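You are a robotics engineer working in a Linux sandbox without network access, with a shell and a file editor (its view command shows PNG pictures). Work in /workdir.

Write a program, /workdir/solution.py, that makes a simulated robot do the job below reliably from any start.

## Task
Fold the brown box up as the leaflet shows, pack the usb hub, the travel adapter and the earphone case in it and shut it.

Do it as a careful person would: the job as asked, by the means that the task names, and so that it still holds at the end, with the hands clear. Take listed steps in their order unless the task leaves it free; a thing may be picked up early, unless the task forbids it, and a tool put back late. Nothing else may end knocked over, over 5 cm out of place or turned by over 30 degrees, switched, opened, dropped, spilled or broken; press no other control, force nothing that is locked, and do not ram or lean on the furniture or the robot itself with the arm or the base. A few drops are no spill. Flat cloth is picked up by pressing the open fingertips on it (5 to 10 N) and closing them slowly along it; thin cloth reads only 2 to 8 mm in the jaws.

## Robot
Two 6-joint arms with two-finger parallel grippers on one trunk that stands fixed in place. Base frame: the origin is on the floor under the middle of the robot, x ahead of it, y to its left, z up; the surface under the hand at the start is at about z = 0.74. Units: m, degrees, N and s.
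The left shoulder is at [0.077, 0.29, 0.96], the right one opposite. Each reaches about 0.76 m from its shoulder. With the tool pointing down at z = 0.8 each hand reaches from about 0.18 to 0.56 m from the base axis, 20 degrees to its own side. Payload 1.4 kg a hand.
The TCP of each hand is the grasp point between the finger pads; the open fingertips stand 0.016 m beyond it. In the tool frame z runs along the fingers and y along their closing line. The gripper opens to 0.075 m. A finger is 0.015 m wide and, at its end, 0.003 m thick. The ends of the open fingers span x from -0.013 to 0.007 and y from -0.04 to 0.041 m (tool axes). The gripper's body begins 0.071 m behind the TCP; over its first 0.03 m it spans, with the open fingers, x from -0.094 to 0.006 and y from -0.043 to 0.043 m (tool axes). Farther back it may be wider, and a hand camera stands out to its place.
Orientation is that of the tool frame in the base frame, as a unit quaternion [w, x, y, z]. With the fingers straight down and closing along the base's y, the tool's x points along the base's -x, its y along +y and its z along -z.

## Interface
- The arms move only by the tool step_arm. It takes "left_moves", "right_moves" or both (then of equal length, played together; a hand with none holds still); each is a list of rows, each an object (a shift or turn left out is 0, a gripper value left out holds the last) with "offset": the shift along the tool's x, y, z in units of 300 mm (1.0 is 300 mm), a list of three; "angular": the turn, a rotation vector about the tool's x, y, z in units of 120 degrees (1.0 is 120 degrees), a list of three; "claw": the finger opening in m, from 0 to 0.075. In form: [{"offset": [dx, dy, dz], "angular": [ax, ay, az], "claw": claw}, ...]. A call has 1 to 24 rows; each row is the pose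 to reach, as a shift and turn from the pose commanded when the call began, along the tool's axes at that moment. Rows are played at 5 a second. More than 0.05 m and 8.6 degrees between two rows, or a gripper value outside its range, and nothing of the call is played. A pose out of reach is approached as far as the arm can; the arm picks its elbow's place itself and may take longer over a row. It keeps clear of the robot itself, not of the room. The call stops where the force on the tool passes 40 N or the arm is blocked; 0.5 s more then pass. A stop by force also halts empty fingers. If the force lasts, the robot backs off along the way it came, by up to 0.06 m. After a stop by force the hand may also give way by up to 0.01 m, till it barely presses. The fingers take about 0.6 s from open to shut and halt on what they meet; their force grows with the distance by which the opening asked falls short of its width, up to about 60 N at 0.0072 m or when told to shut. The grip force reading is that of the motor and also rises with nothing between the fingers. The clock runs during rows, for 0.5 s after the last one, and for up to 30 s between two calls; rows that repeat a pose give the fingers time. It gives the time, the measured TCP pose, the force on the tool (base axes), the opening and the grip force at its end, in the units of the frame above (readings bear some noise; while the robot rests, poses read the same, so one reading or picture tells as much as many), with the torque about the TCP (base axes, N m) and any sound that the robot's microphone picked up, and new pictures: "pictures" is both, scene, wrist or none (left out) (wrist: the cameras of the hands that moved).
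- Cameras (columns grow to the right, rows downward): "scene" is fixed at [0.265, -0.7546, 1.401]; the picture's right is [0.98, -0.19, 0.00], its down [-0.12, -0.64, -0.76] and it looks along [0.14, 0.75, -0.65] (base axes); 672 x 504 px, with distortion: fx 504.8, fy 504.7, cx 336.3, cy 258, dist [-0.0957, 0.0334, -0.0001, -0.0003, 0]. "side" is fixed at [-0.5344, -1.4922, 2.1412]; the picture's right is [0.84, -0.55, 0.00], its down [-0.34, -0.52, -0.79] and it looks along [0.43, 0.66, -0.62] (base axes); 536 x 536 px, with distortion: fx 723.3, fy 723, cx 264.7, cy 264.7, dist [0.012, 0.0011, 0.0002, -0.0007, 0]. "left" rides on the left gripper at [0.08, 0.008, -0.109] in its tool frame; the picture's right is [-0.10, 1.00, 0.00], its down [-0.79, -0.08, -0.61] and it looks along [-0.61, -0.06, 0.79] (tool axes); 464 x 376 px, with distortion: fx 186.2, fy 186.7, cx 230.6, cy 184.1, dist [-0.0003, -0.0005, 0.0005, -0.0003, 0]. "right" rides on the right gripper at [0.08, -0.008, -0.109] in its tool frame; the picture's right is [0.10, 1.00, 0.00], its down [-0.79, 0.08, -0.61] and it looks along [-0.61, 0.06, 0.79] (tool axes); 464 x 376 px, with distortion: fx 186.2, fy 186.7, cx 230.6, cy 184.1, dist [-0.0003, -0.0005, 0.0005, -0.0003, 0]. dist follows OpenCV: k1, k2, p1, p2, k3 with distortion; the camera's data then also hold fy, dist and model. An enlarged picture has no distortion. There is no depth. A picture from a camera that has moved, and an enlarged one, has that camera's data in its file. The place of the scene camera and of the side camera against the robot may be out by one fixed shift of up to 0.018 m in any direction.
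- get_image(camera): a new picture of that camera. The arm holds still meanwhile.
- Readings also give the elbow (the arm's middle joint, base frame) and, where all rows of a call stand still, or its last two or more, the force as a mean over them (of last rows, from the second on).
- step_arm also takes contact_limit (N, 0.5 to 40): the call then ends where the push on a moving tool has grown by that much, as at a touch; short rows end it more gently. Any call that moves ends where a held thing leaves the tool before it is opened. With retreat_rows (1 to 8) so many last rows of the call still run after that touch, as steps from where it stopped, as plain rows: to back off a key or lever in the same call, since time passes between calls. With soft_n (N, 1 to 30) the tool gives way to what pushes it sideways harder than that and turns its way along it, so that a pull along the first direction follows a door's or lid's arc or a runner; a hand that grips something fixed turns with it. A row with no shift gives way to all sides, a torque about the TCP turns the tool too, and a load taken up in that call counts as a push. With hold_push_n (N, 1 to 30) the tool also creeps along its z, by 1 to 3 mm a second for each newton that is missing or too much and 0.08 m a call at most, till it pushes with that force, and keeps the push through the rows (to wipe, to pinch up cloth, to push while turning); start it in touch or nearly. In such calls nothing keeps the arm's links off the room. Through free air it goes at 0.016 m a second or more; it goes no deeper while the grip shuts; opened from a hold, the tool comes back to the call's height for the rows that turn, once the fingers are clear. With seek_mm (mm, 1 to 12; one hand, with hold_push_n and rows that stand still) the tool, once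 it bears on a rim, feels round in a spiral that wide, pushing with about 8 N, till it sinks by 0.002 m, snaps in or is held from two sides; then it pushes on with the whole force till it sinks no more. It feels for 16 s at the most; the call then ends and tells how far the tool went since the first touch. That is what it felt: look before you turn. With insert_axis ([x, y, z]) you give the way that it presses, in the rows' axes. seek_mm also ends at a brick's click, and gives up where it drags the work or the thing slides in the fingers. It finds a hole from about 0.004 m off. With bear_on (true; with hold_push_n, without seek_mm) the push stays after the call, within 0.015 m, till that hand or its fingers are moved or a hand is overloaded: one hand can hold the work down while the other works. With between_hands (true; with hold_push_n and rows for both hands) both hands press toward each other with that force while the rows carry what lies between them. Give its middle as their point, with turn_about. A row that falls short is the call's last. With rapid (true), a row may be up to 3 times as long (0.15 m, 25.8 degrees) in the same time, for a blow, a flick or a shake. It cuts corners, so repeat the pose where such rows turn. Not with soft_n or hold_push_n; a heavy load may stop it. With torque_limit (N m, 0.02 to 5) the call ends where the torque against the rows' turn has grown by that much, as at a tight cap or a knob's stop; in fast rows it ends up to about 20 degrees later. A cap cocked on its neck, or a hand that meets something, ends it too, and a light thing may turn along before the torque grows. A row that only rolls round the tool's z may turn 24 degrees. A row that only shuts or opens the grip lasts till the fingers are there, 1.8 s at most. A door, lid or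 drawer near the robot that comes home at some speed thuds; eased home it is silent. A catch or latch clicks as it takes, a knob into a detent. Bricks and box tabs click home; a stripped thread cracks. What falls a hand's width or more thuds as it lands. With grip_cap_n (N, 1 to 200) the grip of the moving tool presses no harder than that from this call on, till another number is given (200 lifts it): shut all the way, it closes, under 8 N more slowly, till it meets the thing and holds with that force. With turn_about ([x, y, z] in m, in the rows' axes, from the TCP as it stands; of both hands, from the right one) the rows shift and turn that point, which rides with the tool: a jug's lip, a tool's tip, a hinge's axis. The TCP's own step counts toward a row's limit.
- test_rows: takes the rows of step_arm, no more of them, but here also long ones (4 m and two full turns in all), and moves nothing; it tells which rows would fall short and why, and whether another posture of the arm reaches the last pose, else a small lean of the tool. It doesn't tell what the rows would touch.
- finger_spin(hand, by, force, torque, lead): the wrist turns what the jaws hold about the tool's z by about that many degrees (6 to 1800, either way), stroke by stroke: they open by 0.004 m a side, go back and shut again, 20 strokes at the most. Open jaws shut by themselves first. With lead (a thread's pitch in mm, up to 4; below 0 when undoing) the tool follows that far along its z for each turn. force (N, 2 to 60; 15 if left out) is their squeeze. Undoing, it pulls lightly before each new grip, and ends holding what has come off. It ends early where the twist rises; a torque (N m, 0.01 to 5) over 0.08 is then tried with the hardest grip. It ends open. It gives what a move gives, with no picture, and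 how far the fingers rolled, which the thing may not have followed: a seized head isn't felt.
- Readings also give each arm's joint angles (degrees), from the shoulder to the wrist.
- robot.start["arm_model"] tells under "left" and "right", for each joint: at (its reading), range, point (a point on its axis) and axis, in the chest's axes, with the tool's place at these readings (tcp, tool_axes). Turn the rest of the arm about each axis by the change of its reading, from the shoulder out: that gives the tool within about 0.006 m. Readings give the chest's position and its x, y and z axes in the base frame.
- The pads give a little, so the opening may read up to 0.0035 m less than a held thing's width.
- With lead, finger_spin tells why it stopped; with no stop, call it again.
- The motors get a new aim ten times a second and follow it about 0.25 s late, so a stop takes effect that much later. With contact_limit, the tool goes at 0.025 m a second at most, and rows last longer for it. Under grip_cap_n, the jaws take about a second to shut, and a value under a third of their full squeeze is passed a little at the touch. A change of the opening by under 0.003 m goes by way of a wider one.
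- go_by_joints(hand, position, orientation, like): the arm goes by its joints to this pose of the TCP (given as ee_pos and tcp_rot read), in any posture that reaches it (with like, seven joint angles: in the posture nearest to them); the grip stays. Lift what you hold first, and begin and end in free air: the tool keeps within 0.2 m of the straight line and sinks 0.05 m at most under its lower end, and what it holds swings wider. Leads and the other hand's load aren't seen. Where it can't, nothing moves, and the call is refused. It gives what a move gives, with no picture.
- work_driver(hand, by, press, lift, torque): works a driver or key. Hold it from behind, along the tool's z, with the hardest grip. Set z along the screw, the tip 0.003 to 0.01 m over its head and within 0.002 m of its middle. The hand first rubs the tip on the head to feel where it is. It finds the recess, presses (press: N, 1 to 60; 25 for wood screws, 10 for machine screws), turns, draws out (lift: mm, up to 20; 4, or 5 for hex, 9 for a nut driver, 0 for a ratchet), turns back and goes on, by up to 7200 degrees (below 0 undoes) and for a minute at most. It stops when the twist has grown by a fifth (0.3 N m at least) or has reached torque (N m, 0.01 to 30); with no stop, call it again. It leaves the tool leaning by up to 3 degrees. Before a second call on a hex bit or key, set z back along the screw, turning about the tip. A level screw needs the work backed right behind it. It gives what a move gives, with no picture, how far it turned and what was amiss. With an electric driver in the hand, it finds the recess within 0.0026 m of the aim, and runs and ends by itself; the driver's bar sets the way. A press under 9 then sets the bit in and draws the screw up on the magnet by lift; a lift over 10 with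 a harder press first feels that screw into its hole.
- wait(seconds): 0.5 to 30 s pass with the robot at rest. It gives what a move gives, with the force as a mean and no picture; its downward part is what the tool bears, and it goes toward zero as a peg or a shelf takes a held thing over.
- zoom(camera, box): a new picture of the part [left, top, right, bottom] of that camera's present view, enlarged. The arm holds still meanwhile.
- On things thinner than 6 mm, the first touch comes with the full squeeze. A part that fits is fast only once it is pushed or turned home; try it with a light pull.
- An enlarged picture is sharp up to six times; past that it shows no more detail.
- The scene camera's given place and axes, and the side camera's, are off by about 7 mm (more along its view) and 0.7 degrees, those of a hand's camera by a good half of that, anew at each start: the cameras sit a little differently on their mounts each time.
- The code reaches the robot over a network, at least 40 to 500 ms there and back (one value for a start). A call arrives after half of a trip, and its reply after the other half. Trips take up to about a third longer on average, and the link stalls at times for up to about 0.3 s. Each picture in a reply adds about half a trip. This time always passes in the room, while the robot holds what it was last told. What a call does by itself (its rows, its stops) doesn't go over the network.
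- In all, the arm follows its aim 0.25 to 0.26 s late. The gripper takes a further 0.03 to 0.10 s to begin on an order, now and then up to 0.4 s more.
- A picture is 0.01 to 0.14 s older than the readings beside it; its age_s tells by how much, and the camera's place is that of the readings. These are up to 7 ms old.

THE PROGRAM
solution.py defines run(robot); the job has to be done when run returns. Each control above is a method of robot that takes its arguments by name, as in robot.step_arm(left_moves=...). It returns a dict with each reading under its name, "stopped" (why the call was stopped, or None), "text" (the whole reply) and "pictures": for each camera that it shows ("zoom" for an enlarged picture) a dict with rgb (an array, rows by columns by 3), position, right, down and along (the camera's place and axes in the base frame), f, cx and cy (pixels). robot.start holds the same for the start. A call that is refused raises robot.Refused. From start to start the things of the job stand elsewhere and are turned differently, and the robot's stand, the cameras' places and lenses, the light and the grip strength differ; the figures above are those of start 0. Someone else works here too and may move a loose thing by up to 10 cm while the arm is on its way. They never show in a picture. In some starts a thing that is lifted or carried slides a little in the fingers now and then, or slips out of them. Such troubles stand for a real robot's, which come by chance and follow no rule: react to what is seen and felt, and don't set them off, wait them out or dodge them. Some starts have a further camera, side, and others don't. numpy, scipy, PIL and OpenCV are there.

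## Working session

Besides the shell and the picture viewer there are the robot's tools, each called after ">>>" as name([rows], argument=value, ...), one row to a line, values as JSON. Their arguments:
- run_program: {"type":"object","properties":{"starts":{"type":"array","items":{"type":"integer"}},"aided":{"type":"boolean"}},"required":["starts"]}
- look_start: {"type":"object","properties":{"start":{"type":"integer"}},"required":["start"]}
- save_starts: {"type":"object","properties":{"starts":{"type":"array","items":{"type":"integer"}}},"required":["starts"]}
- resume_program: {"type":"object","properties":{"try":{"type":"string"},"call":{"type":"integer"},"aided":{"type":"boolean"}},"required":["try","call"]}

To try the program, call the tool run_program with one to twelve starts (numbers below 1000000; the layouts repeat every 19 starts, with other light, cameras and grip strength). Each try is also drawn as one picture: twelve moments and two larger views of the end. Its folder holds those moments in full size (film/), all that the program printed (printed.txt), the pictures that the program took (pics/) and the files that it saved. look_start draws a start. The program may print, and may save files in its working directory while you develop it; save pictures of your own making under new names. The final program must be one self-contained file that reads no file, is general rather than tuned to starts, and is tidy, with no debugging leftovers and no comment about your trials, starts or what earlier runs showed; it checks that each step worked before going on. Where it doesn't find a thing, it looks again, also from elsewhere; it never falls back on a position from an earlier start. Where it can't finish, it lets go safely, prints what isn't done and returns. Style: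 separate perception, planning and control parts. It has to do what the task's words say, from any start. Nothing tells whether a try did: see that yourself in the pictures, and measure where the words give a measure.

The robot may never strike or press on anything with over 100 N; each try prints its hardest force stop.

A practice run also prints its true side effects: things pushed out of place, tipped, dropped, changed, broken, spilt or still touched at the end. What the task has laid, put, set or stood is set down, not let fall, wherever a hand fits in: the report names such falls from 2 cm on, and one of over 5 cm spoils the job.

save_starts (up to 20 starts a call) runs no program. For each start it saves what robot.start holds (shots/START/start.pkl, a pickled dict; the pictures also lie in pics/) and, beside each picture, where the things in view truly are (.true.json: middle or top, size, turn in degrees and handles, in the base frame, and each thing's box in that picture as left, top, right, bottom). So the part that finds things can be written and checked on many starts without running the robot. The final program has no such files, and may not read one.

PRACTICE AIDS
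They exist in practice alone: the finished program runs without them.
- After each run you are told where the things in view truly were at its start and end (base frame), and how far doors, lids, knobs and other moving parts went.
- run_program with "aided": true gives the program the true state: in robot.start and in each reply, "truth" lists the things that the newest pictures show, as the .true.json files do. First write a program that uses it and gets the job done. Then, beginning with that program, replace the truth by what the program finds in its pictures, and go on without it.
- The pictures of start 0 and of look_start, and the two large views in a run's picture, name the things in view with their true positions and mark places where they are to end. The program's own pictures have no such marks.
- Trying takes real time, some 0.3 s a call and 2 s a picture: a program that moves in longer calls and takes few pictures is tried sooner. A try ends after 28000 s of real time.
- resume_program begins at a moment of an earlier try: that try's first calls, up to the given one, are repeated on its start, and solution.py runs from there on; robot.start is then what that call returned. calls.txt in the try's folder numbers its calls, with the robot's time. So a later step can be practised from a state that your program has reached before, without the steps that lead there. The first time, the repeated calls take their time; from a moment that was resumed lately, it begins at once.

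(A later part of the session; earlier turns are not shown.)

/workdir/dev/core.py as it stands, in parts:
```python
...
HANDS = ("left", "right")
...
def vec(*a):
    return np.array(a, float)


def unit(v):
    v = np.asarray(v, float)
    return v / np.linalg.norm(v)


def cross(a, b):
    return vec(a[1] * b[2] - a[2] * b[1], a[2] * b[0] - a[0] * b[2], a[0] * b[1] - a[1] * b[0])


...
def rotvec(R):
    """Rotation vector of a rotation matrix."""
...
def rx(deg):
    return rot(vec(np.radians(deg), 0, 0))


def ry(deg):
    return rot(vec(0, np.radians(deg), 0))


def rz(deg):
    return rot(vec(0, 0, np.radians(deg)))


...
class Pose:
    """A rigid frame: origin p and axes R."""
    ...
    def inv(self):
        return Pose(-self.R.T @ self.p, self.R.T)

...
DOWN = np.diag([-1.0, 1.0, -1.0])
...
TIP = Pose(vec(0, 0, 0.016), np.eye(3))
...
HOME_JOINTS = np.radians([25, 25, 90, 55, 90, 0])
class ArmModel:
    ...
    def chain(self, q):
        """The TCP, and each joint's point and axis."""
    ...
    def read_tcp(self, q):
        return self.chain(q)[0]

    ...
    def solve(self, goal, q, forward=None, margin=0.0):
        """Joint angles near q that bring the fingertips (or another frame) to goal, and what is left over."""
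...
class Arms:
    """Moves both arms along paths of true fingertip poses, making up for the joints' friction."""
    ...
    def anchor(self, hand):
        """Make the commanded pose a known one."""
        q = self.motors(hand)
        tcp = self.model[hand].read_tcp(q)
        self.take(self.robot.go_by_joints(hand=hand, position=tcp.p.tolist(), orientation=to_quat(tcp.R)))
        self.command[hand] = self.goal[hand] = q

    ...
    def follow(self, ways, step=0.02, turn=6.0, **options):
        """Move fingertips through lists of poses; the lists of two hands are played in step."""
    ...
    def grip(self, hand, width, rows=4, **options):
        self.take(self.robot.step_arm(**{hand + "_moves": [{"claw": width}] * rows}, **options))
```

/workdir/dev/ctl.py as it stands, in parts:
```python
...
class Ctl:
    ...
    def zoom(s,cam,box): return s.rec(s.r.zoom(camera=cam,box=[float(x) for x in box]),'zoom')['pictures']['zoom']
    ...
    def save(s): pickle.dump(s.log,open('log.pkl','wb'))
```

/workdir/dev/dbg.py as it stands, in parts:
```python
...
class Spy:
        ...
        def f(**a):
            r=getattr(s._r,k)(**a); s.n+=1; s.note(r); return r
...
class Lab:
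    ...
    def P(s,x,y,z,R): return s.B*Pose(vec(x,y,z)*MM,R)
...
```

View /workdir/pics/last.png

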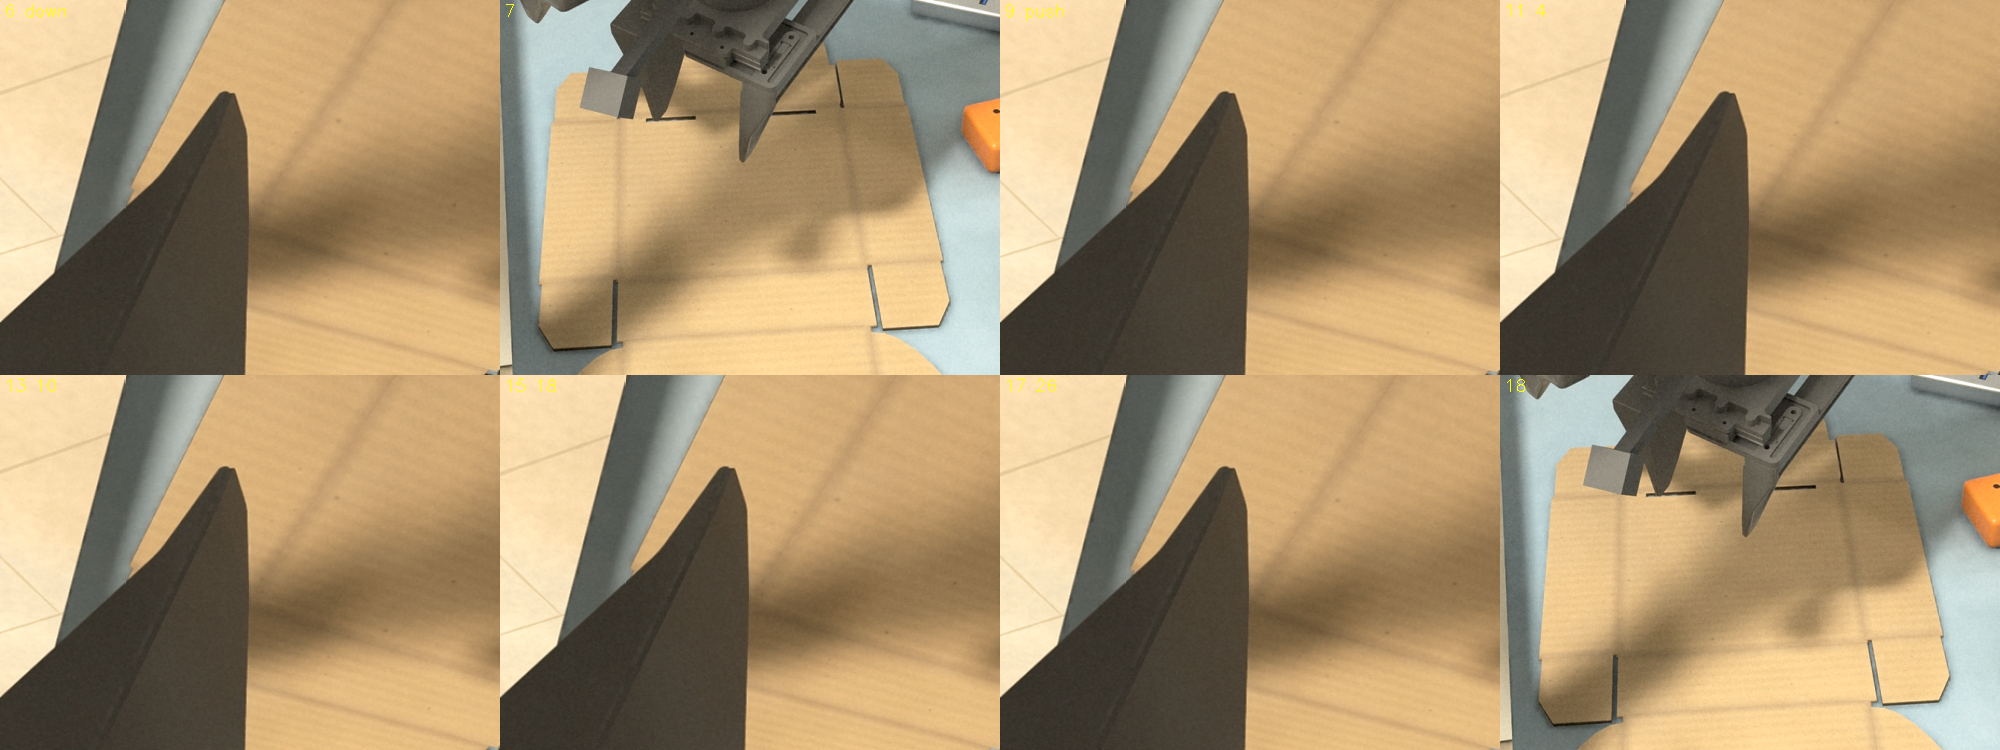

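```bash
cd /workdir/dev; cat > exp.py <<'E'
from dbg import *
import time
@guarded
def run(robot,keep):
    rows=[{"offset":[0,-0.1*k,0]} for k in range(1,10)]
    t=time.time(); r=robot.test_rows(left_moves=rows); print(time.time()-t,r)
    t=time.time(); r=robot.test_rows(left_moves=[{"offset":[0,-0.9,0]}]); print(time.time()-t,r)
    t=time.time(); r=robot.test_rows(left_moves=[{"offset":[0,-0.4,0]}],right_moves=[{"offset":[0,0.4,0]}]); print(time.time()-t,r)
    t=time.time(); r=robot.test_rows(left_moves=[{"offset":[0,0,0.7]},{"offset":[0.7,0,0.7]},{"offset":[0,0,0.7]},{"offset":[-1,0,0.7]}]); print(time.time()-t,r)
    for i,b in enumerate([(100,60,330,290),(200,100,380,280)]):
        Image.fromarray(robot.zoom(camera='side',box=list(b))['pictures']['zoom']['rgb']).save(f'/workdir/pics/z{i}.png')
E
```

```text
(no output)
```

>>> run_program(starts=[0])

```text
start 0: the program ran to its end; ended at 1 s after 6 calls; force stops 0; side effects: none; picture: runs/015_start0/film.png
truly, at the start (base frame, m): brown box middle [0.357, -0.037, 0.741], turned 174.0 degrees; usb hub middle [0.577, 0.141, 0.749], turned -31.0 degrees; brown box inside top [0.357, -0.039, 0.743], turned 174.0 degrees; travel adapter middle [0.551, -0.027, 0.754], turned 99.0 degrees; earphone case middle [0.551, -0.166, 0.752], turned 84.0 degrees; brown box right front ear middle [0.262, 0.085, 0.741], turned to -0.0 degrees (shut 90.0, open 0.0); brown box back wall middle [0.346, -0.149, 0.741], turned to -0.0 degrees (shut 90.0, open 0.0); brown box inner wall middle [0.374, 0.131, 0.741], turned to -0.0 degrees (shut 90.0, open 0.0); brown box wall top middle [0.371, 0.103, 0.741], turned to -0.0 degrees (shut 90.0, open 0.0); brown box right back ear middle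 [0.239, -0.138, 0.741], turned to 0.0 degrees (shut 90.0, open 0.0); brown box front wall middle [0.368, 0.074, 0.741], turned to -0.0 degrees (shut 90.0, open 0.0); brown box lid middle [0.335, -0.256, 0.741], turned to 0.0 degrees (shut 90.0, open 0.0); brown box right lid wing middle [0.238, -0.249, 0.741], turned to 0.0 degrees (shut 90.0, open 0.0); brown box right side middle [0.25, -0.027, 0.741], turned to -0.0 degrees (shut 90.0, open 0.0); brown box left back ear middle [0.452, -0.159, 0.741], turned to 0.0 degrees (shut 90.0, open 0.0); brown box left lid wing middle [0.431, -0.269, 0.741], turned to 0.0 degrees (shut 90.0, open 0.0)
truly, at the end (base frame, m): brown box middle [0.357, -0.037, 0.741], turned 174.0 degrees; usb hub middle [0.577, 0.141, 0.749], turned -31.0 degrees; brown box inside top [0.357, -0.039, 0.743], turned 174.0 degrees; travel adapter middle [0.551, -0.027, 0.754], turned 99.0 degrees; earphone case middle [0.551, -0.166, 0.752], turned 84.0 degrees; brown box right front ear middle [0.262, 0.085, 0.741], turned to -0.0 degrees (shut 90.0, open 0.0); brown box back wall middle [0.346, -0.149, 0.741], turned to -0.0 degrees (shut 90.0, open 0.0); brown box inner wall middle [0.374, 0.131, 0.741], turned to -0.0 degrees (shut 90.0, open 0.0); brown box wall top middle [0.371, 0.103, 0.741], turned to -0.0 degrees (shut 90.0, open 0.0); brown box right back ear middle [0.239, -0.138, 0.741], turned to 0.0 degrees (shut 90.0, open 0.0); brown box front wall middle [0.368, 0.074, 0.741], turned to -0.0 degrees (shut 90.0, open 0.0); brown box lid middle [0.335, -0.256, 0.741], turned to 0.0 degrees (shut 90.0, open 0.0); brown box right lid wing middle [0.238, -0.249, 0.741], turned to 0.0 degrees (shut 90.0, open 0.0); brown box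 right side middle [0.25, -0.027, 0.741], turned to -0.0 degrees (shut 90.0, open 0.0); brown box left back ear middle [0.452, -0.159, 0.741], turned to 0.0 degrees (shut 90.0, open 0.0); brown box left lid wing middle [0.431, -0.269, 0.741], turned to 0.0 degrees (shut 90.0, open 0.0)
truly, parts that move: brown box right front ear turns from 90 (shut) to 0 (open) degrees: -0 at the start, -0 to -0 on the way, -0 at the end; brown box back wall turns from 90 (shut) to 0 (open) degrees: -0 at the start, -0 to -0 on the way, -0 at the end; brown box inner wall turns from 90 (shut) to 0 (open) degrees: -0 at the start, -0 to -0 on the way, -0 at the end; brown box wall top turns from 90 (shut) to 0 (open) degrees: -0 at the start, -0 to -0 on the way, -0 at the end; brown box right back ear turns from 90 (shut) to 0 (open) degrees: 0 at the start, 0 to 0 on the way, 0 at the end; brown box front wall turns from 90 (shut) to 0 (open) degrees: -0 at the start, -0 to -0 on the way, -0 at the end; brown box lid turns from 90 (shut) to 0 (open) degrees: 0 at the start, 0 to 0 on the way, 0 at the end; brown box right lid wing turns from 90 (shut) to 0 (open) degrees: 0 at the start, 0 to 0 on the way, 0 at the end
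0.23734641075134277 {'stopped': None, 'text': 'left hand would fall short: row 5, 6, 7, 8, 9 (row 5: joint 4 at its end (1 is at the shoulder); short by 0.018 m and 0.0 degrees; no clear posture reaches the last pose from here)', 'left hand would fall short': 'row 5, 6, 7, 8, 9 (row 5: joint 4 at its end (1 is at the shoulder); short by 0.018 m and 0.0 degrees; no clear posture reaches the last pose from here)', 'pictures': {}}
0.2441565990447998 {'stopped': None, 'text': 'left hand would fall short: row 1 (row 1: joint 4 at its end (1 is at the shoulder); short by 0.135 m and 0.0 degrees; no clear posture reaches the last pose from here)', 'left hand would fall short': 'row 1 (row 1: joint 4 at its end (1 is at the shoulder); short by 0.135 m and 0.0 degrees; no clear posture reaches the last pose from here)', 'pictures': {}}
0.29172420501708984 {'stopped': None, 'text': 'left hand would fall short: row 1 (row 1: the arm would meet the other arm; short by 0.06 m and 0.0 degrees; another posture of the arm reaches the last pose)\nright hand would fall short: row 1 (row 1: the arm would meet the other arm; short by 0.05 m and 0.0 degrees; another posture of the arm reaches the last pose)', 'left hand would fall short': 'row 1 (row 1: the arm would meet the other arm; short by 0.06 m and 0.0 degrees; another posture of the arm reaches the last pose)', 'right hand would fall short': 'row 1 (row 1: the arm would meet the other arm; short by 0.05 m and 0.0 degrees; another posture of the arm reaches the last pose)', 'pictures': {}}
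0.33228039741516113 {'stopped': None, 'text': "left hand would fall short: row 2, 3, 4 (row 2: the arm would meet the robot's body; short by 0.077 m and 0.0 degrees; no clear posture reaches the last pose from here; it does with the tool turned by [0.0, -30.0, 0.0] degrees about the base axes)", 'left hand would fall short': "row 2, 3, 4 (row 2: the arm would meet the robot's body; short by 0.077 m and 0.0 degrees; no clear posture reaches the last pose from here; it does with the tool turned by [0.0, -30.0, 0.0] degrees about the base axes)", 'pictures': {}}
```

View /workdir/pics/z1.png

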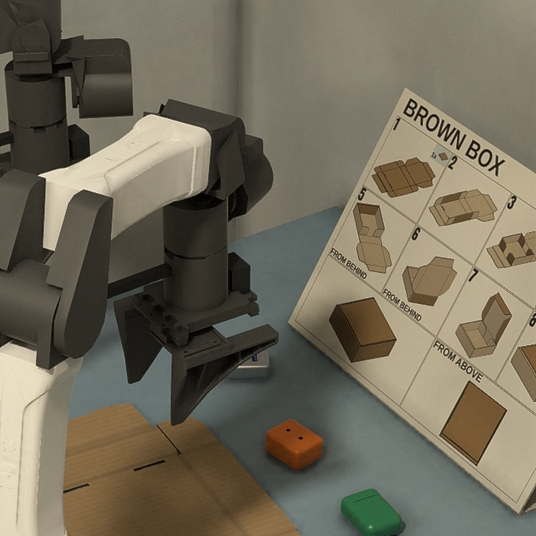

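```bash
cd /workdir/dev; cat > exp.py <<'E'
from dbg import *
import time,re
def run(robot):
    a=Arms(robot); rng=np.random.default_rng(1); out=[]
    for h in HANDS: a.anchor(h)
    home={'left':Pose(vec(.33,.25,.88),DOWN),'right':Pose(vec(.33,-.25,.88),DOWN)}
    a.follow(home,claw={'left':0,'right':0})
    for h in HANDS: a.anchor(h)
    def ori(h):
        s=1 if h=='left' else -1
        return ry(rng.normal(0,17))@rx(-s*rng.uniform(-10,60))@rz(s*rng.uniform(-150,90))@DOWN
    def ok(h,p):
        m=a.model[h]; q,e=m.solve(p,HOME_JOINTS*vec(1 if h=='left' else 1,1,1,1,1,1),margin=0.04); return q if e<1e-3 else None
    def rows(h,ps,w):
        back=a.model[h].read_tcp(a.command[h]).inv(); S=[back*(p*TIP.inv()) for p in ps]
        return [{"offset":(s.p/0.3).tolist(),"angular":(np.degrees(rotvec(s.R))/120).tolist()} for s in S]
    t0=time.time()
    for phase,N in (('body',350),('closed',900),('open',500)):
      w={'left':0,'right':0}
      if phase=='open': a.grip('left',0.075); w['left']=0.075
      n=0
      while n<N:
        if phase=='body':
            h=HANDS[rng.integers(2)]; s=1 if h=='left' else -1; R=ori(h)
            p=vec(0.27+0.2*R[0,2],s*rng.uniform(0.0,0.3),rng.uniform(.73,.88))
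            W={h:[Pose(p+vec(0.05-0.007*k,0,0),R) for k in range(24)]}
        else:
            c=vec(rng.uniform(.28,.44),rng.uniform(-.1,.1),rng.uniform(.75,.82)); d=vec(rng.normal(0,.05),0,rng.normal(0,.025)); W={}
            R={h:ori(h) for h in HANDS}; g=0.11+0.06*(R['left'][1,2]-R['right'][1,2])
            for h,s in zip(HANDS,(1,-1)): W[h]=[Pose(c+s*d+vec(0,s*(g+0.05-0.006*k),0),R[h]) for k in range(24)]
        Q={h:[ok(h,W[h][k]) for k in (0,12)] for h in W}
        if any(q is None for v in Q.values() for q in v): continue
        n+=1
        try: r=robot.test_rows(**{h+'_moves':rows(h,W[h],w[h]) for h in W})
        except robot.Refused as e: print(e); continue
        out.append((phase,{h:[(p.p,p.R) for p in W[h]] for h in W},r['text']))
      print(phase,time.time()-t0); pickle.dump((out,a.model),open('/workdir/dev/clear.pkl','wb'))
E
```

```text
(no output)
```

>>> run_program(starts=[0])

```text
start 0: the program ran to its end; ended at 259 s after 1756 calls; force stops 0; side effects: none; picture: runs/016_start0/film.png
truly, at the start (base frame, m): brown box middle [0.357, -0.037, 0.741], turned 174.0 degrees; usb hub middle [0.577, 0.141, 0.749], turned -31.0 degrees; brown box inside top [0.357, -0.039, 0.743], turned 174.0 degrees; travel adapter middle [0.551, -0.027, 0.754], turned 99.0 degrees; earphone case middle [0.551, -0.166, 0.752], turned 84.0 degrees; brown box right front ear middle [0.262, 0.085, 0.741], turned to -0.0 degrees (shut 90.0, open 0.0); brown box back wall middle [0.346, -0.149, 0.741], turned to -0.0 degrees (shut 90.0, open 0.0); brown box inner wall middle [0.374, 0.131, 0.741], turned to -0.0 degrees (shut 90.0, open 0.0); brown box wall top middle [0.371, 0.103, 0.741], turned to -0.0 degrees (shut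 90.0, open 0.0); brown box right back ear middle [0.239, -0.138, 0.741], turned to 0.0 degrees (shut 90.0, open 0.0); brown box front wall middle [0.368, 0.074, 0.741], turned to -0.0 degrees (shut 90.0, open 0.0); brown box lid middle [0.335, -0.256, 0.741], turned to 0.0 degrees (shut 90.0, open 0.0); brown box right lid wing middle [0.238, -0.249, 0.741], turned to 0.0 degrees (shut 90.0, open 0.0); brown box right side middle [0.25, -0.027, 0.741], turned to -0.0 degrees (shut 90.0, open 0.0); brown box left back ear middle [0.452, -0.159, 0.741], turned to 0.0 degrees (shut 90.0, open 0.0); brown box left lid wing middle [0.431, -0.269, 0.741], turned to 0.0 degrees (shut 90.0, open 0.0)
truly, at the end (base frame, m): brown box middle [0.357, -0.037, 0.741], turned 174.0 degrees; usb hub middle [0.577, 0.141, 0.749], turned -31.0 degrees; brown box inside top [0.357, -0.039, 0.743], turned 174.0 degrees; travel adapter middle [0.551, -0.027, 0.754], turned 99.0 degrees; earphone case middle [0.551, -0.166, 0.752], turned 84.0 degrees; brown box lid middle [0.335, -0.256, 0.741], turned to 0.0 degrees (shut 90.0, open 0.0); brown box right lid wing middle [0.238, -0.249, 0.741], turned to 0.0 degrees (shut 90.0, open 0.0); brown box left lid wing middle [0.431, -0.269, 0.741], turned to 0.0 degrees (shut 90.0, open 0.0); brown box lid flap middle [0.325, -0.357, 0.741], turned to 0.0 degrees (shut 90.0, open 0.0); brown box back wall middle [0.346, -0.149, 0.741], turned to -0.0 degrees (shut 90.0, open 0.0); brown box inner wall middle [0.374, 0.131, 0.741], turned to -0.0 degrees (shut 90.0, open 0.0); brown box right back ear middle [0.239, -0.138, 0.741], turned to 0.0 degrees (shut 90.0, open 0.0); brown box left back ear middle [0.452, -0.159, 0.741], turned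 to 0.0 degrees (shut 90.0, open 0.0); brown box wall top middle [0.371, 0.103, 0.741], turned to -0.0 degrees (shut 90.0, open 0.0); brown box right front ear middle [0.262, 0.085, 0.741], turned to -0.0 degrees (shut 90.0, open 0.0); brown box front wall middle [0.368, 0.074, 0.741], turned to -0.0 degrees (shut 90.0, open 0.0)
truly, parts that move: brown box right front ear turns from 90 (shut) to 0 (open) degrees: -0 at the start, -0 to -0 on the way, -0 at the end; brown box back wall turns from 90 (shut) to 0 (open) degrees: -0 at the start, -0 to -0 on the way, -0 at the end; brown box inner wall turns from 90 (shut) to 0 (open) degrees: -0 at the start, -0 to -0 on the way, -0 at the end; brown box wall top turns from 90 (shut) to 0 (open) degrees: -0 at the start, -0 to -0 on the way, -0 at the end; brown box right back ear turns from 90 (shut) to 0 (open) degrees: 0 at the start, 0 to 0 on the way, 0 at the end; brown box front wall turns from 90 (shut) to 0 (open) degrees: -0 at the start, -0 to -0 on the way, -0 at the end; brown box lid turns from 90 (shut) to 0 (open) degrees: 0 at the start, 0 to 0 on the way, 0 at the end; brown box right lid wing turns from 90 (shut) to 0 (open) degrees: 0 at the start, 0 to 0 on the way, 0 at the end
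body 116.57377672195435
closed 524.5330958366394
open 756.4258964061737
```

```bash
cd /workdir/dev; cat > cl1.py <<'E'
from dbg import *
import re,collections
out,M=pickle.load(open('clear.pkl','rb'))
C=collections.Counter(); D=[]
for ph,W,t in out:
    ms=re.findall(r'(left|right) hand would fall short.*?\(row (\d+): ([^;]*);',t)
    if not ms: C[ph,'ok']+=1; k=25; why='ok'
    else:
        k=min(int(m[1]) for m in ms); why=[m[2] for m in ms if int(m[1])==k][0]
        C[ph,why,k>1]+=1
    D.append((ph,W,k,why))
for k,v in sorted(C.items(),key=str): print(k,v)
S=[]
for ph,W,k,why in D:
    if k==1 or not('meet' in why or why=='ok'): continue
    idx=[23] if why=='ok' else [k-2,k-1]
    Q=[]
    for i in idx:
        Q.append({h:M[h].solve(Pose(*W[h][i]),HOME_JOINTS,margin=0.001)[0] for h in W})
    S.append((ph,why,Q))
pickle.dump((S,M),open('clear2.pkl','wb'))
E
python3 cl1.py
```

```text
('body', "the arm would meet the robot's body", True) 278
('body', 'joint 3 at its end (1 is at the shoulder)', True) 3
('body', 'joint 4 at its end (1 is at the shoulder)', True) 1
('body', 'joint 6 at its end (1 is at the shoulder)', True) 6
('body', 'ok') 62
('closed', "the arm can't take that pose from this posture", True) 9
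('closed', "the arm would meet the robot's body", False) 55
('closed', "the arm would meet the robot's body", True) 3
('closed', 'joint 4 at its end (1 is at the shoulder)', True) 19
('closed', 'joint 6 at its end (1 is at the shoulder)', True) 23
('closed', 'ok') 565
('closed', 'the arm is stretched', True) 3
('closed', 'the arm would meet the other arm', True) 223
('open', "the arm can't take that pose from this posture", True) 3
('open', "the arm would meet the robot's body", False) 37
('open', "the arm would meet the robot's body", True) 1
('open', 'joint 4 at its end (1 is at the shoulder)', True) 14
('open', 'joint 6 at its end (1 is at the shoulder)', True) 16
('open', 'ok') 317
('open', 'the arm is stretched', True) 1
('open', 'the arm would meet the other arm', True) 111
```

```bash
cd /workdir/dev; cat > cl2.py <<'E'
from dbg import *
from scipy.optimize import least_squares
S,M=pickle.load(open('clear2.pkl','rb'))
def frames(m,q):
    tcp,p,a=m.chain(q); T=tcp*TIP
    u=unit(p[3]-p[2])
    return [T,Pose(p[5],np.c_[a[4],cross(a[5],a[4]),a[5]]),Pose(p[4],np.c_[a[4],a[3],cross(a[4],a[3])]),Pose(p[3],np.c_[u,a[3],cross(u,a[3])])]
# link, x,y,z, r, mirrored in y, moves with jaws
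SP=[(0,0,0,-5,8,1,1),(0,-10,0,-30,15,1,1),(0,-40,8,-55,18,1,1),(0,-90,8,-62,14,1,1),(0,-5,12,-62,20,1,1),(0,-10,30,-88,22,1,0),(0,0,0,-120,33,0,0),(0,0,0,-160,33,0,0),(0,50,0,-125,10,0,0),(0,90,0,-130,18,0,0),(0,-45,0,-100,20,0,0),
 (1,0,0,0,35,0,0),(1,0,0,36,35,0,0),(2,0,0,0,35,0,0),(2,35,0,0,35,0,0),(3,0,0,0,40,0,0),(3,-60,0,0,35,0,0),(3,-120,0,0,35,0,0),(3,-180,0,0,35,0,0)]
SP=np.array(SP,float)
def expand(x):
    X=x.reshape(-1,4); m=SP[:,5]>0
    C=np.r_[X[:,:3],X[m,:3]*[1,-1,1]]; return np.r_[SP[:,0],SP[m,0]].astype(int),C,np.r_[X[:,3],X[m,3]],np.r_[SP[:,6],-SP[m,6]]
def pack(L):
    F=[frames(M[h],q) for h,q in L]; return np.array([[f.p for f in x] for x in F])*1000,np.array([[f.R for f in x] for x in F])
def world(x,P,R,w):
    l,C,r,j=expand(x); C=C[None]+(w[:,None]*j[None]/2)[...,None]*vec(0,1,0)
    return P[:,l]+np.einsum('nsij,nsj->nsi',R[:,l],C),r
A=[s for s in S if s[0]!='body' and 'body' not in s[1]]; Bd=[s for s in S if s[0]=='body']
mid=lambda s,h: np.mean([q[h] for q in s[2]],0)
PL=pack([('left',mid(s,'left')) for s in A]); PR=pack([('right',mid(s,'right')) for s in A]); w=np.array([75.*(s[0]=='open') for s in A]); okA=np.array([s[1]=='ok' for s in A])
PB=pack([(list(s[2][0])[0],mid(s,list(s[2][0])[0])) for s in Bd]); okB=np.array([s[1]=='ok' for s in Bd])
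def dist(x):
    a,r=world(x[:-3],*PL,w); b,_=world(x[:-3],*PR,w*0)
    d=(np.linalg.norm(a[:,:,None]-b[:,None],axis=-1)-r[:,None]-r[None]).reshape(len(a),-1).min(1)
    c,_=world(x[:-3],*PB,np.zeros(len(okB))); xb,z0,z1=x[-3:]
    dx=c[...,0]-xb; dz=np.maximum(z0-c[...,2],c[...,2]-z1)
    e=(np.where((dx>0)&(dz>0),np.hypot(dx,dz),np.maximum(dx,dz))-r).min(1)
    return d,e
x0=np.r_[(SP[:,1:5]+[0,0,0,8]).ravel(),130,850,920]
def res(x):
    d,e=dist(x); return np.r_[np.where(okA,np.minimum(d,0),d)/3,np.where(okB,np.minimum(e,0),e)/3,(x-x0)/np.r_[np.full(len(x)-3,12),100,100,100]]
if __name__=='__main__':
    r=least_squares(res,x0,loss='soft_l1',max_nfev=60); x=r.x; d,e=dist(x)
    print(np.c_[SP[:,0],x[:-3].reshape(-1,4)],x[-3:])
    for v,o in ((d,okA),(e,okB)): print(np.percentile(v[~o],[0,1,5,25,50,75,95,99,100]),np.sort(v[o])[:8])
    pickle.dump(expand(x[:-3])+(x[-3:],),open('spheres.pkl','wb'))
E
time python3 cl2.py
```

```text
[[   0.    32.3   27.7  -11.6    8.3]
 [   0.   -17.2  -15.1  -26.4    5. ]
 [   0.   -41.2   10.3  -49.8    1. ]
 [   0.   -86.3   38.3  -14.7   11.2]
 [   0.    -3.4   14.6  -69.7    3.6]
 [   0.     6.6   77.5  -90.3    3.2]
 [   0.   112.8   -0.  -120.  -230.7]
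 [   0.   -29.2    4.7 -152.1    7.3]
 [   0.    59.1  -12.1 -121.2    7.1]
 [   0.   129.7   -4.8 -151.    11.8]
 [   0.   -42.9   -7.8  -78.9    8.4]
 [   1.     1.2    0.6   -1.5    3.5]
 [   1.   -17.6   12.1   24.2    6.9]
 [   2.   -18.   -26.5   33.6   12. ]
 [   2.    71.2  -84.5    7.8   16. ]
 [   3.   -12.5   16.    28.7   10.1]
 [   3.    38.1    5.4 -165.7    6.3]
 [   3.    22.5   24.2  -54.7    8.6]
 [   3.  -121.8   44.6  -69.6   15.1]] [124.1 774.4 876.3]
[-13.3 -11.8  -7.4  -0.9   2.8   9.7  24.4  45.9  56.7] [-14.9 -13.7 -13.4 -12.  -12.  -12.  -11.4 -11.1]
[-34.8 -31.4 -13.4  -3.5   0.5   5.3  17.8  42.   55.1] [-27.6 -20.8 -19.5 -18.4 -12.8  -8.8  -8.6  -6.7]
real	2m2.263s
user	1m52.604s
sys	0m13.773s
```

```bash
cd /workdir/dev; cat > t.py <<'E'
from cl2 import *
x=x0.copy(); x[:-3]=SP[:,1:5].ravel()
a,r=world(x[:-3],*PL,w); b,_=world(x[:-3],*PR,w*0)
D=(np.linalg.norm(a[:,:,None]-b[:,None],axis=-1)-r[:,None]-r[None]); d=D.reshape(len(a),-1).min(1); am=D.reshape(len(a),-1).argmin(1); n=len(r)
print(np.percentile(d[~okA],[0,1,5,25,50,75,95,99,100]),np.sort(d[okA])[:60])
ids=np.r_[np.arange(len(SP)),np.where(SP[:,5]>0)[0]]
import collections
G=collections.defaultdict(list);H=collections.defaultdict(list)
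for i in range(len(d)): (H if okA[i] else G)[tuple(sorted((int(ids[am[i]//n]),int(ids[am[i]%n]))))].append(d[i])
for k in sorted(set(G)|set(H)):
    if len(G[k])>3 or (H[k] and min(H[k])<0): print(k,len(G[k]),np.percentile(G[k],[0,25,50,75,100]) if G[k] else '',' ok:',np.sort(H[k])[:5])
c,_=world(x[:-3],*PB,np.zeros(len(okB)))
for i in np.where(~okB)[0][:25]:
    j=(c[i,:,0]-r).argmin(); print(ids[j],c[i,j],r[j],'tip',PB[0][i,0])
E
python3 t.py
```

```text
[-50.7 -41.7 -33.9 -22.7 -10.7   1.3  23.1  36.7  54.4] [-66.7 -65.9 -64.2 -63.7 -63.4 -63.2 -62.5 -61.4 -61.3 -61.  -60.9 -60.6 -60.6 -60.6 -60.4 -60.1 -59.9 -59.3 -59.1 -58.9 -58.8 -58.5 -58.5 -58.2 -58.1 -58.1 -58.  -57.5 -57.2 -56.8 -56.2 -55.8 -55.4
 -55.  -54.9 -54.4 -54.4 -54.4 -54.3 -54.  -54.  -53.7 -53.5 -53.2 -53.  -52.9 -52.5 -52.4 -52.3 -52.1 -52.1 -52.1 -51.9 -51.8 -51.6 -51.5 -51.2 -51.2 -51.1 -50.7]
(0, 2) 0   ok: [-12.5]
(0, 5) 3 [ 5.1  9.6 14.2 28.  41.9]  ok: [-18.9  -4.5   1.8]
(0, 6) 2 [-24.8 -22.6 -20.5 -18.3 -16.2]  ok: [-30.   -5.5]
(0, 7) 1 [-21.1 -21.1 -21.1 -21.1 -21.1]  ok: [-29.3 -19.   15.8]
(0, 8) 0   ok: [-11.4  -8.    7.   19.8]
(0, 9) 0   ok: [-17.6  -1.4   4.1  41.9]
(0, 11) 1 [-21.3 -21.3 -21.3 -21.3 -21.3]  ok: [-27.8 -22.8]
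(0, 12) 5 [-34.1 -20.8  -5.   -2.7  -1.5]  ok: [-35.2]
(0, 13) 0   ok: [-22.2]
(1, 2) 1 [-25.5 -25.5 -25.5 -25.5 -25.5]  ok: [-28.4 -15.6]
(1, 3) 2 [-19.8 -19.4 -19.  -18.7 -18.3]  ok: [-16.8  12.5]
(1, 4) 1 [-26.1 -26.1 -26.1 -26.1 -26.1]  ok: [-17.  -14.5]
(1, 5) 4 [-18.  -17.1 -16.2 -14.2  -9.8]  ok: [-26.8 -24.1 -14.8 -12.5]
(1, 6) 2 [-45.2 -43.1 -41.  -38.9 -36.9]  ok: [-36.7 -34.8 -33.8 -27.6 -12.4]
(1, 7) 1 [-16.1 -16.1 -16.1 -16.1 -16.1]  ok: [-22.9 -13.6]
(1, 8) 0   ok: [-12.6]
(1, 9) 1 [0. 0. 0. 0. 0.]  ok: [-27.4 -16.7  -8.9  10.1]
(1, 11) 0   ok: [-37.  -31.3]
(1, 12) 1 [-11.5 -11.5 -11.5 -11.5 -11.5]  ok: [-35.9 -34.6 -12.7]
(1, 13) 0   ok: [-9.1]
(1, 14) 0   ok: [-19.7]
(2, 2) 1 [-31.1 -31.1 -31.1 -31.1 -31.1]  ok: [-15.]
(2, 3) 3 [-28.4 -21.4 -14.3  -7.4  -0.4]  ok: [-25.5 -17.3]
(2, 4) 3 [-32.2 -25.7 -19.2 -11.4  -3.5]  ok: [-32.8 -30.7 -23.  -11.6]
(2, 5) 9 [-29.9 -27.3 -23.8 -20.2  23.9]  ok: [-29.6 -23.6 -15.7 -15.5   0.6]
(2, 6) 6 [-31.4 -30.9 -30.3 -29.4 -24.1]  ok: [-43.6 -39.9 -39.9 -38.3 -38.2]
(2, 7) 2 [-5.7 -3.4 -1.2  1.1  3.3]  ok: [-43.9 -40.6 -40.2 -39.1 -32.8]
(2, 8) 0   ok: [-16.8  -2.9]
(2, 9) 3 [-28.3 -25.6 -23.  -18.8 -14.7]  ok: [-23.6 -20.3 -18.7 -15.3 -14.3]
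(2, 11) 0   ok: [-39.6]
(2, 12) 4 [-34.1 -33.6 -28.6 -22.2 -17.4]  ok: [-44.  -44.  -41.3 -32.7 -23.4]
(2, 13) 1 [3. 3. 3. 3. 3.]  ok: [-42.2 -41.5 -36.8 -15.7]
(2, 14) 2 [-2.6 -0.9  0.7  2.4  4. ]  ok: [-31.5]
(3, 3) 7 [-12.8  -7.5  -4.3   3.5  14.5]  ok: [-8.2 27.8]
(3, 4) 8 [-29.9 -22.5 -18.6  -8.6   9.1]  ok: [-29.9 -20.4 -14.6   0.2  21.9]
(3, 5) 20 [-26.7 -17.6  -5.9  -0.2  37.7]  ok: [-27.  -20.1 -17.6 -13.6 -12.4]
(3, 6) 13 [-35.8 -29.3 -17.3  -8.2  14.7]  ok: [-40.3 -36.2 -34.1 -31.2 -29.4]
(3, 7) 7 [-28.6 -23.3 -15.5   2.8   9.6]  ok: [-38.2 -32.5 -24.4 -12.6 -10. ]
(3, 9) 2 [-23.9 -17.6 -11.2  -4.9   1.5]  ok: [-18.4 -14.5 -11.6   1.    1.6]
(3, 11) 16 [-32.7 -21.3 -12.4  -7.7   7.8]  ok: [-43.5 -39.2 -35.3 -24.6 -15.1]
(3, 12) 17 [-36.4 -27.7 -20.3  -2.1  11.5]  ok: [-41.9 -39.7 -34.4 -34.1 -32.8]
(3, 13) 11 [-13.3  -0.5   3.2  15.7  37.1]  ok: [4.3]
(3, 14) 13 [-15.5  -9.9   3.1   8.6  17.2]  ok: [-40.8 -35.7 -33.  -25.9  38.4]
(3, 15) 4 [-3.7  2.7  5.2 10.5 25.4]  ok: [-40.9 -35.3 -18.5 -16.9  41.6]
(3, 16) 3 [-8.4 -6.  -3.5  3.6 10.8]  ok: [-17.7  22.6]
(4, 4) 3 [-30.7 -27.1 -23.5 -22.5 -21.5]  ok: [-33.8 -31.  -29.5 -23.8 -23.8]
(4, 5) 9 [-33.6 -27.  -24.5 -11.1   7.6]  ok: [-36.8 -32.8 -31.1 -31.1 -30.4]
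(4, 6) 4 [-50.7 -44.5 -36.4 -28.9 -24.5]  ok: [-47.4 -47.3 -46.4 -46.3 -45.6]
(4, 7) 0   ok: [-41.4 -36.5 -36.  -23.3  -4.2]
(4, 9) 2 [-30.2 -22.7 -15.2  -7.6  -0.1]  ok: [-26.3 -21.5 -20.9 -17.6 -17.5]
(4, 10) 0   ok: [-34.4]
(4, 11) 1 [-30.7 -30.7 -30.7 -30.7 -30.7]  ok: [-46.  -45.8 -45.3 -42.1 -36.9]
(4, 12) 4 [-38.  -35.6 -34.6 -30.9 -20.4]  ok: [-43.6 -42.  -39.5 -38.1 -29.4]
(4, 13) 1 [23.3 23.3 23.3 23.3 23.3]  ok: [-41.8 -37.1  -2.7]
(4, 14) 0   ok: [-33.8 -25.5  -6.2]
(5, 5) 5 [-24.2 -21.3  -7.6   2.9  17. ]  ok: [-41.8 -36.3 -33.3 -31.4 -30.5]
(5, 6) 2 [-31.8 -29.7 -27.7 -25.6 -23.6]  ok: [-51.2 -51.1 -49.4 -48.3 -47.3]
(5, 7) 2 [-22.2 -18.6 -14.9 -11.3  -7.7]  ok: [-43.9 -41.  -37.2 -34.8 -27.1]
(5, 8) 0   ok: [-23.6 -16.8]
(5, 9) 1 [-9.6 -9.6 -9.6 -9.6 -9.6]  ok: [-29.1 -28.5 -27.4 -26.1 -25.8]
(5, 10) 1 [-33.2 -33.2 -33.2 -33.2 -33.2]  ok: [-38.6 -29.7]
(5, 11) 3 [-39.8 -27.1 -14.3  -2.8   8.7]  ok: [-49.4 -43.7 -40.7 -38.1 -37.9]
(5, 12) 5 [-39.2 -34.2 -19.5  -6.1   8.6]  ok: [-49.3 -49.1 -47.5 -47.2 -44.9]
(5, 13) 3 [-6.3 -5.  -3.6  8.4 20.5]  ok: [-50.3 -37.2 -34.   -9.6  -8.2]
(5, 14) 4 [-18.5 -12.3  -8.   -5.5  -4.8]  ok: [-46.  -40.2 -38.  -26.5 -24.6]
(5, 15) 1 [5.8 5.8 5.8 5.8 5.8]  ok: [-24.6  29.1  96.3]
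(6, 9) 3 [-42.3 -41.4 -40.5 -22.5  -4.5]  ok: [-40.2 -34.3 -34.3 -32.2 -30.6]
(6, 10) 0   ok: [-47.5 -40.1 -32.6]
(6, 11) 0   ok: [-53.5 -52.1 -50.  -49.9 -46.5]
(6, 12) 1 [-33.9 -33.9 -33.9 -33.9 -33.9]  ok: [-60.6 -59.3 -58.1 -54.  -53.7]
(6, 13) 0   ok: [-61.  -58.8 -51.6 -43.5 -42.9]
(6, 14) 2 [-21.1 -20.  -18.9 -17.8 -16.7]  ok: [-60.9 -58.9 -55.  -45.8 -22.7]
(6, 15) 0   ok: [-44.1]
(7, 9) 1 [-28. -28. -28. -28. -28.]  ok: [-29.7 -29.1 -27.  -20.  -13.9]
(7, 11) 0   ok: [-60.1 -51.5 -46.6]
(7, 12) 0   ok: [-50.7 -47.8 -44.8 -42.1 -37.1]
(7, 13) 2 [-19.1 -17.1 -15.2 -13.2 -11.2]  ok: [-62.5 -60.6 -54.4 -48.7 -41.1]
(7, 14) 2 [-26.9 -24.6 -22.3 -20.  -17.8]  ok: [-53.  -41.  -38.1 -36.2 -26.4]
(8, 9) 0   ok: [-5.3]
(8, 10) 0   ok: [-15.5]
(8, 13) 0   ok: [-22.3]
(8, 14) 2 [-5.1 -4.6 -4.  -3.5 -3. ]  ok: [-12.   -9.2]
(9, 9) 0   ok: [ -7.5   9.3  26.8  59.8 102.6]
(9, 10) 0   ok: [-33.1 -23.8 -10.2]
(9, 11) 13 [-34.4 -19.2 -15.5 -10.9  -6.3]  ok: [-44.  -37.  -33.3 -32.3 -32.3]
(9, 12) 5 [-29.8 -10.8  -5.8  -1.4  23.1]  ok: [-42.6 -41.2 -40.8 -39.6 -36. ]
(9, 13) 11 [-21.3 -14.3 -10.5  -3.2  14.5]  ok: [-43.1 -40.8 -39.9 -31.7 -28. ]
(9, 14) 11 [-18.8 -12.2 -10.3  -2.6  20.1]  ok: [-35.5 -29.4 -26.8 -24.  -15.2]
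(9, 15) 3 [-10.4  -5.9  -1.4  -0.1   1.3]  ok: [-25.5 -22.1]
(10, 11) 0   ok: [-36.3]
(10, 12) 0   ok: [-42.8 -41.7 -37.3 -36.  -35.6]
(10, 13) 0   ok: [-40.8]
(11, 11) 0   ok: [-60.6 -48.5 -45.5]
(11, 12) 0   ok: [-60.4 -58.5 -58.2 -56.8 -50.2]
(11, 13) 2 [29.5 35.7 41.9 48.2 54.4]  ok: [-65.9 -58.5 -57.5 -48.1 -46.7]
(11, 14) 4 [-10.1  -5.3  -1.2   3.6  10.5]  ok: [-61.3 -56.2 -48.6 -42.9 -40.8]
(11, 15) 0   ok: [-66.7 -59.1 -36.4]
(12, 12) 0   ok: [-64.2 -52.1 -48.5 -40.9]
(12, 13) 1 [19.3 19.3 19.3 19.3 19.3]  ok: [-57.2 -54.3 -50.4 -49.9 -48.9]
(12, 14) 1 [16.3 16.3 16.3 16.3 16.3]  ok: [-53.2 -45.9 -44.6 -37.  -33.6]
(12, 15) 0   ok: [-38.4]
(13, 13) 1 [24.5 24.5 24.5 24.5 24.5]  ok: [-55.8 -52.3 -48.1 -45.6 -43.7]
(13, 14) 11 [-12.9 -10.6   9.4  17.5  28.3]  ok: [-63.7 -61.4 -58.  -54.9 -51.2]
(13, 15) 1 [35.5 35.5 35.5 35.5 35.5]  ok: [-63.2 -58.1 -54.4 -52.5 -50.3]
(13, 16) 2 [27.  29.2 31.4 33.5 35.7]  ok: [-48.1 -26.9 -13.8 -12.9  -0.2]
(13, 17) 1 [31.5 31.5 31.5 31.5 31.5]  ok: [-1.5  5.1 24.  24.3 24.4]
(14, 14) 1 [-7.2 -7.2 -7.2 -7.2 -7.2]  ok: [-63.4 -55.4 -32.3 -32.  -31.3]
(14, 15) 6 [-1.2  6.   7.2 10.1 17. ]  ok: [-59.9 -54.4 -54.  -51.9 -48.9]
(14, 16) 0   ok: [-20.2 -15.4  -1.6  -0.1   3.5]
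(14, 17) 3 [-9.9 -7.  -4.1 -2.4 -0.6]  ok: [-29.7 -23.7 -14.8  -8.5  -7.5]
(15, 15) 0   ok: [-37.1]
(15, 16) 0   ok: [-34.6   1.1  31.4]
18 [ 132.2 -263.6 1147.6] 35.0 tip [ 217.8 -134.1  751.4]
18 [  96.4 -271.3 1168. ] 35.0 tip [ 207.8 -225.1  772.1]
9 [123.8 252.1 892.2] 18.0 tip [172.7 162.4 771.5]
18 [ 176.1  239.7 1150.8] 35.0 tip [246.8  34.7 823.5]
9 [ 151.7 -192.1  920. ] 18.0 tip [ 196.4 -177.9  769. ]
18 [  84.1  273.3 1179.5] 35.0 tip [167.7  44.4 853. ]
9 [122.4 191.6 893.2] 18.0 tip [209.4 141.6 771.1]
9 [113.9 297.2 899.9] 18.0 tip [194.9 250.7 772.3]
18 [ 159.3  237.8 1143.3] 35.0 tip [211.8 118.9 730.9]
18 [  62.9  298.1 1164.9] 35.0 tip [226.  189.9 787.1]
18 [  54.3  300.5 1172.2] 35.0 tip [165.  189.6 851.6]
18 [ 160.4  279.8 1157.7] 35.0 tip [265.7 209.4 749.3]
18 [  83.3  285.4 1173.8] 35.0 tip [168.7 136.8 818. ]
18 [ 146.7  213.8 1150.5] 35.0 tip [281.7 110.3 746.5]
18 [  84.2  303.9 1172.6] 35.0 tip [193.3 179.1 867.7]
18 [ 114.7 -257.8 1156.8] 35.0 tip [ 275.9 -146.5  761.9]
18 [  81.   304.6 1168.3] 35.0 tip [185.8 230.7 808.9]
18 [  86.4  288.7 1170.8] 35.0 tip [202.5  88.6 857.1]
0 [166.2 -69.8 860.2] 8.0 tip [163.2 -69.5 856.2]
9 [112.9 318.6 881. ] 18.0 tip [199.5 208.1 808.2]
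18 [  79.7  285.4 1169. ] 35.0 tip [219.2 114.4 805.6]
9 [148.7 206.5 939.4] 18.0 tip [174.9 189.1 784.4]
9 [114.5 153.6 942. ] 18.0 tip [173.6 111.5 801.6]
9 [139.6 178.6 972.4] 18.0 tip [168.9  86.3 847.4]
9 [ 170.5 -358.6  819. ] 18.0 tip [ 265.  -232.2  809.4]
```

```bash
cd /workdir/dev; cat > t.py <<'E'
from dbg import *
import collections,re
out,M=pickle.load(open('clear.pkl','rb'))
C=collections.Counter(re.sub(r'[-\d.]+(, \d+)*','N',t) for ph,W,t in out)
for k,v in C.most_common(14): print(v,repr(k))
E
python3 t.py
```

```text
944 'every row is in reach'
226 'left hand would fall short: row N (row N: the arm would meet the other arm; short by N m and N degrees; another posture of the arm reaches the last pose)'
109 "left hand would fall short: row N (row N: the arm would meet the robot's body; short by N m and N degrees; no clear posture reaches the last pose from here)"
101 "right hand would fall short: row N (row N: the arm would meet the robot's body; short by N m and N degrees; no clear posture reaches the last pose from here)"
69 'right hand would fall short: row N (row N: the arm would meet the other arm; short by N m and N degrees; another posture of the arm reaches the last pose)'
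67 "left hand would fall short: row N (row N: the arm would meet the robot's body; short by N m and N degrees; no clear posture reaches the last pose from here; it does with the tool turned by [NN, N] degrees about the base axes)"
45 "right hand would fall short: row N (row N: the arm would meet the robot's body; short by N m and N degrees; no clear posture reaches the last pose from here; it does with the tool turned by [NNN] degrees about the base axes)"
28 "right hand would fall short: row N (row N: the arm would meet the robot's body; short by N m and N degrees; no clear posture reaches the last pose from here; it does with the tool turned by [NN, N] degrees about the base axes)"
21 'right hand would fall short: row N (row N: joint N at its end (N is at the shoulder); short by N m and N degrees; no clear posture reaches the last pose from here; it does with the tool turned by [NNN] degrees about the base axes)'
15 'left hand would fall short: row N (row N: joint N at its end (N is at the shoulder); short by N m and N degrees; no clear posture reaches the last pose from here; it does with the tool turned by [NN, N] degrees about the base axes)'
11 'right hand would fall short: row N (row N: joint N at its end (N is at the shoulder); short by N m and N degrees; no clear posture reaches the last pose from here; it does with the tool turned by [N, N, N] degrees about the base axes)'
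10 "left hand would fall short: row N (row N: the arm would meet the robot's body; short by N m and N degrees; no clear posture reaches the last pose from here; it does with the tool turned by [NNN] degrees about the base axes)"
8 'left hand would fall short: row N (row N: joint N at its end (N is at the shoulder); short by N m and N degrees; no clear posture reaches the last pose from here; it does with the tool turned by [N, NN] degrees about the base axes)'
8 'left hand would fall short: row N (row N: the arm would meet the other arm; short by N m and N degrees; no clear posture reaches the last pose from here; it does with the tool turned by [N, NN] degrees about the base axes)'
```

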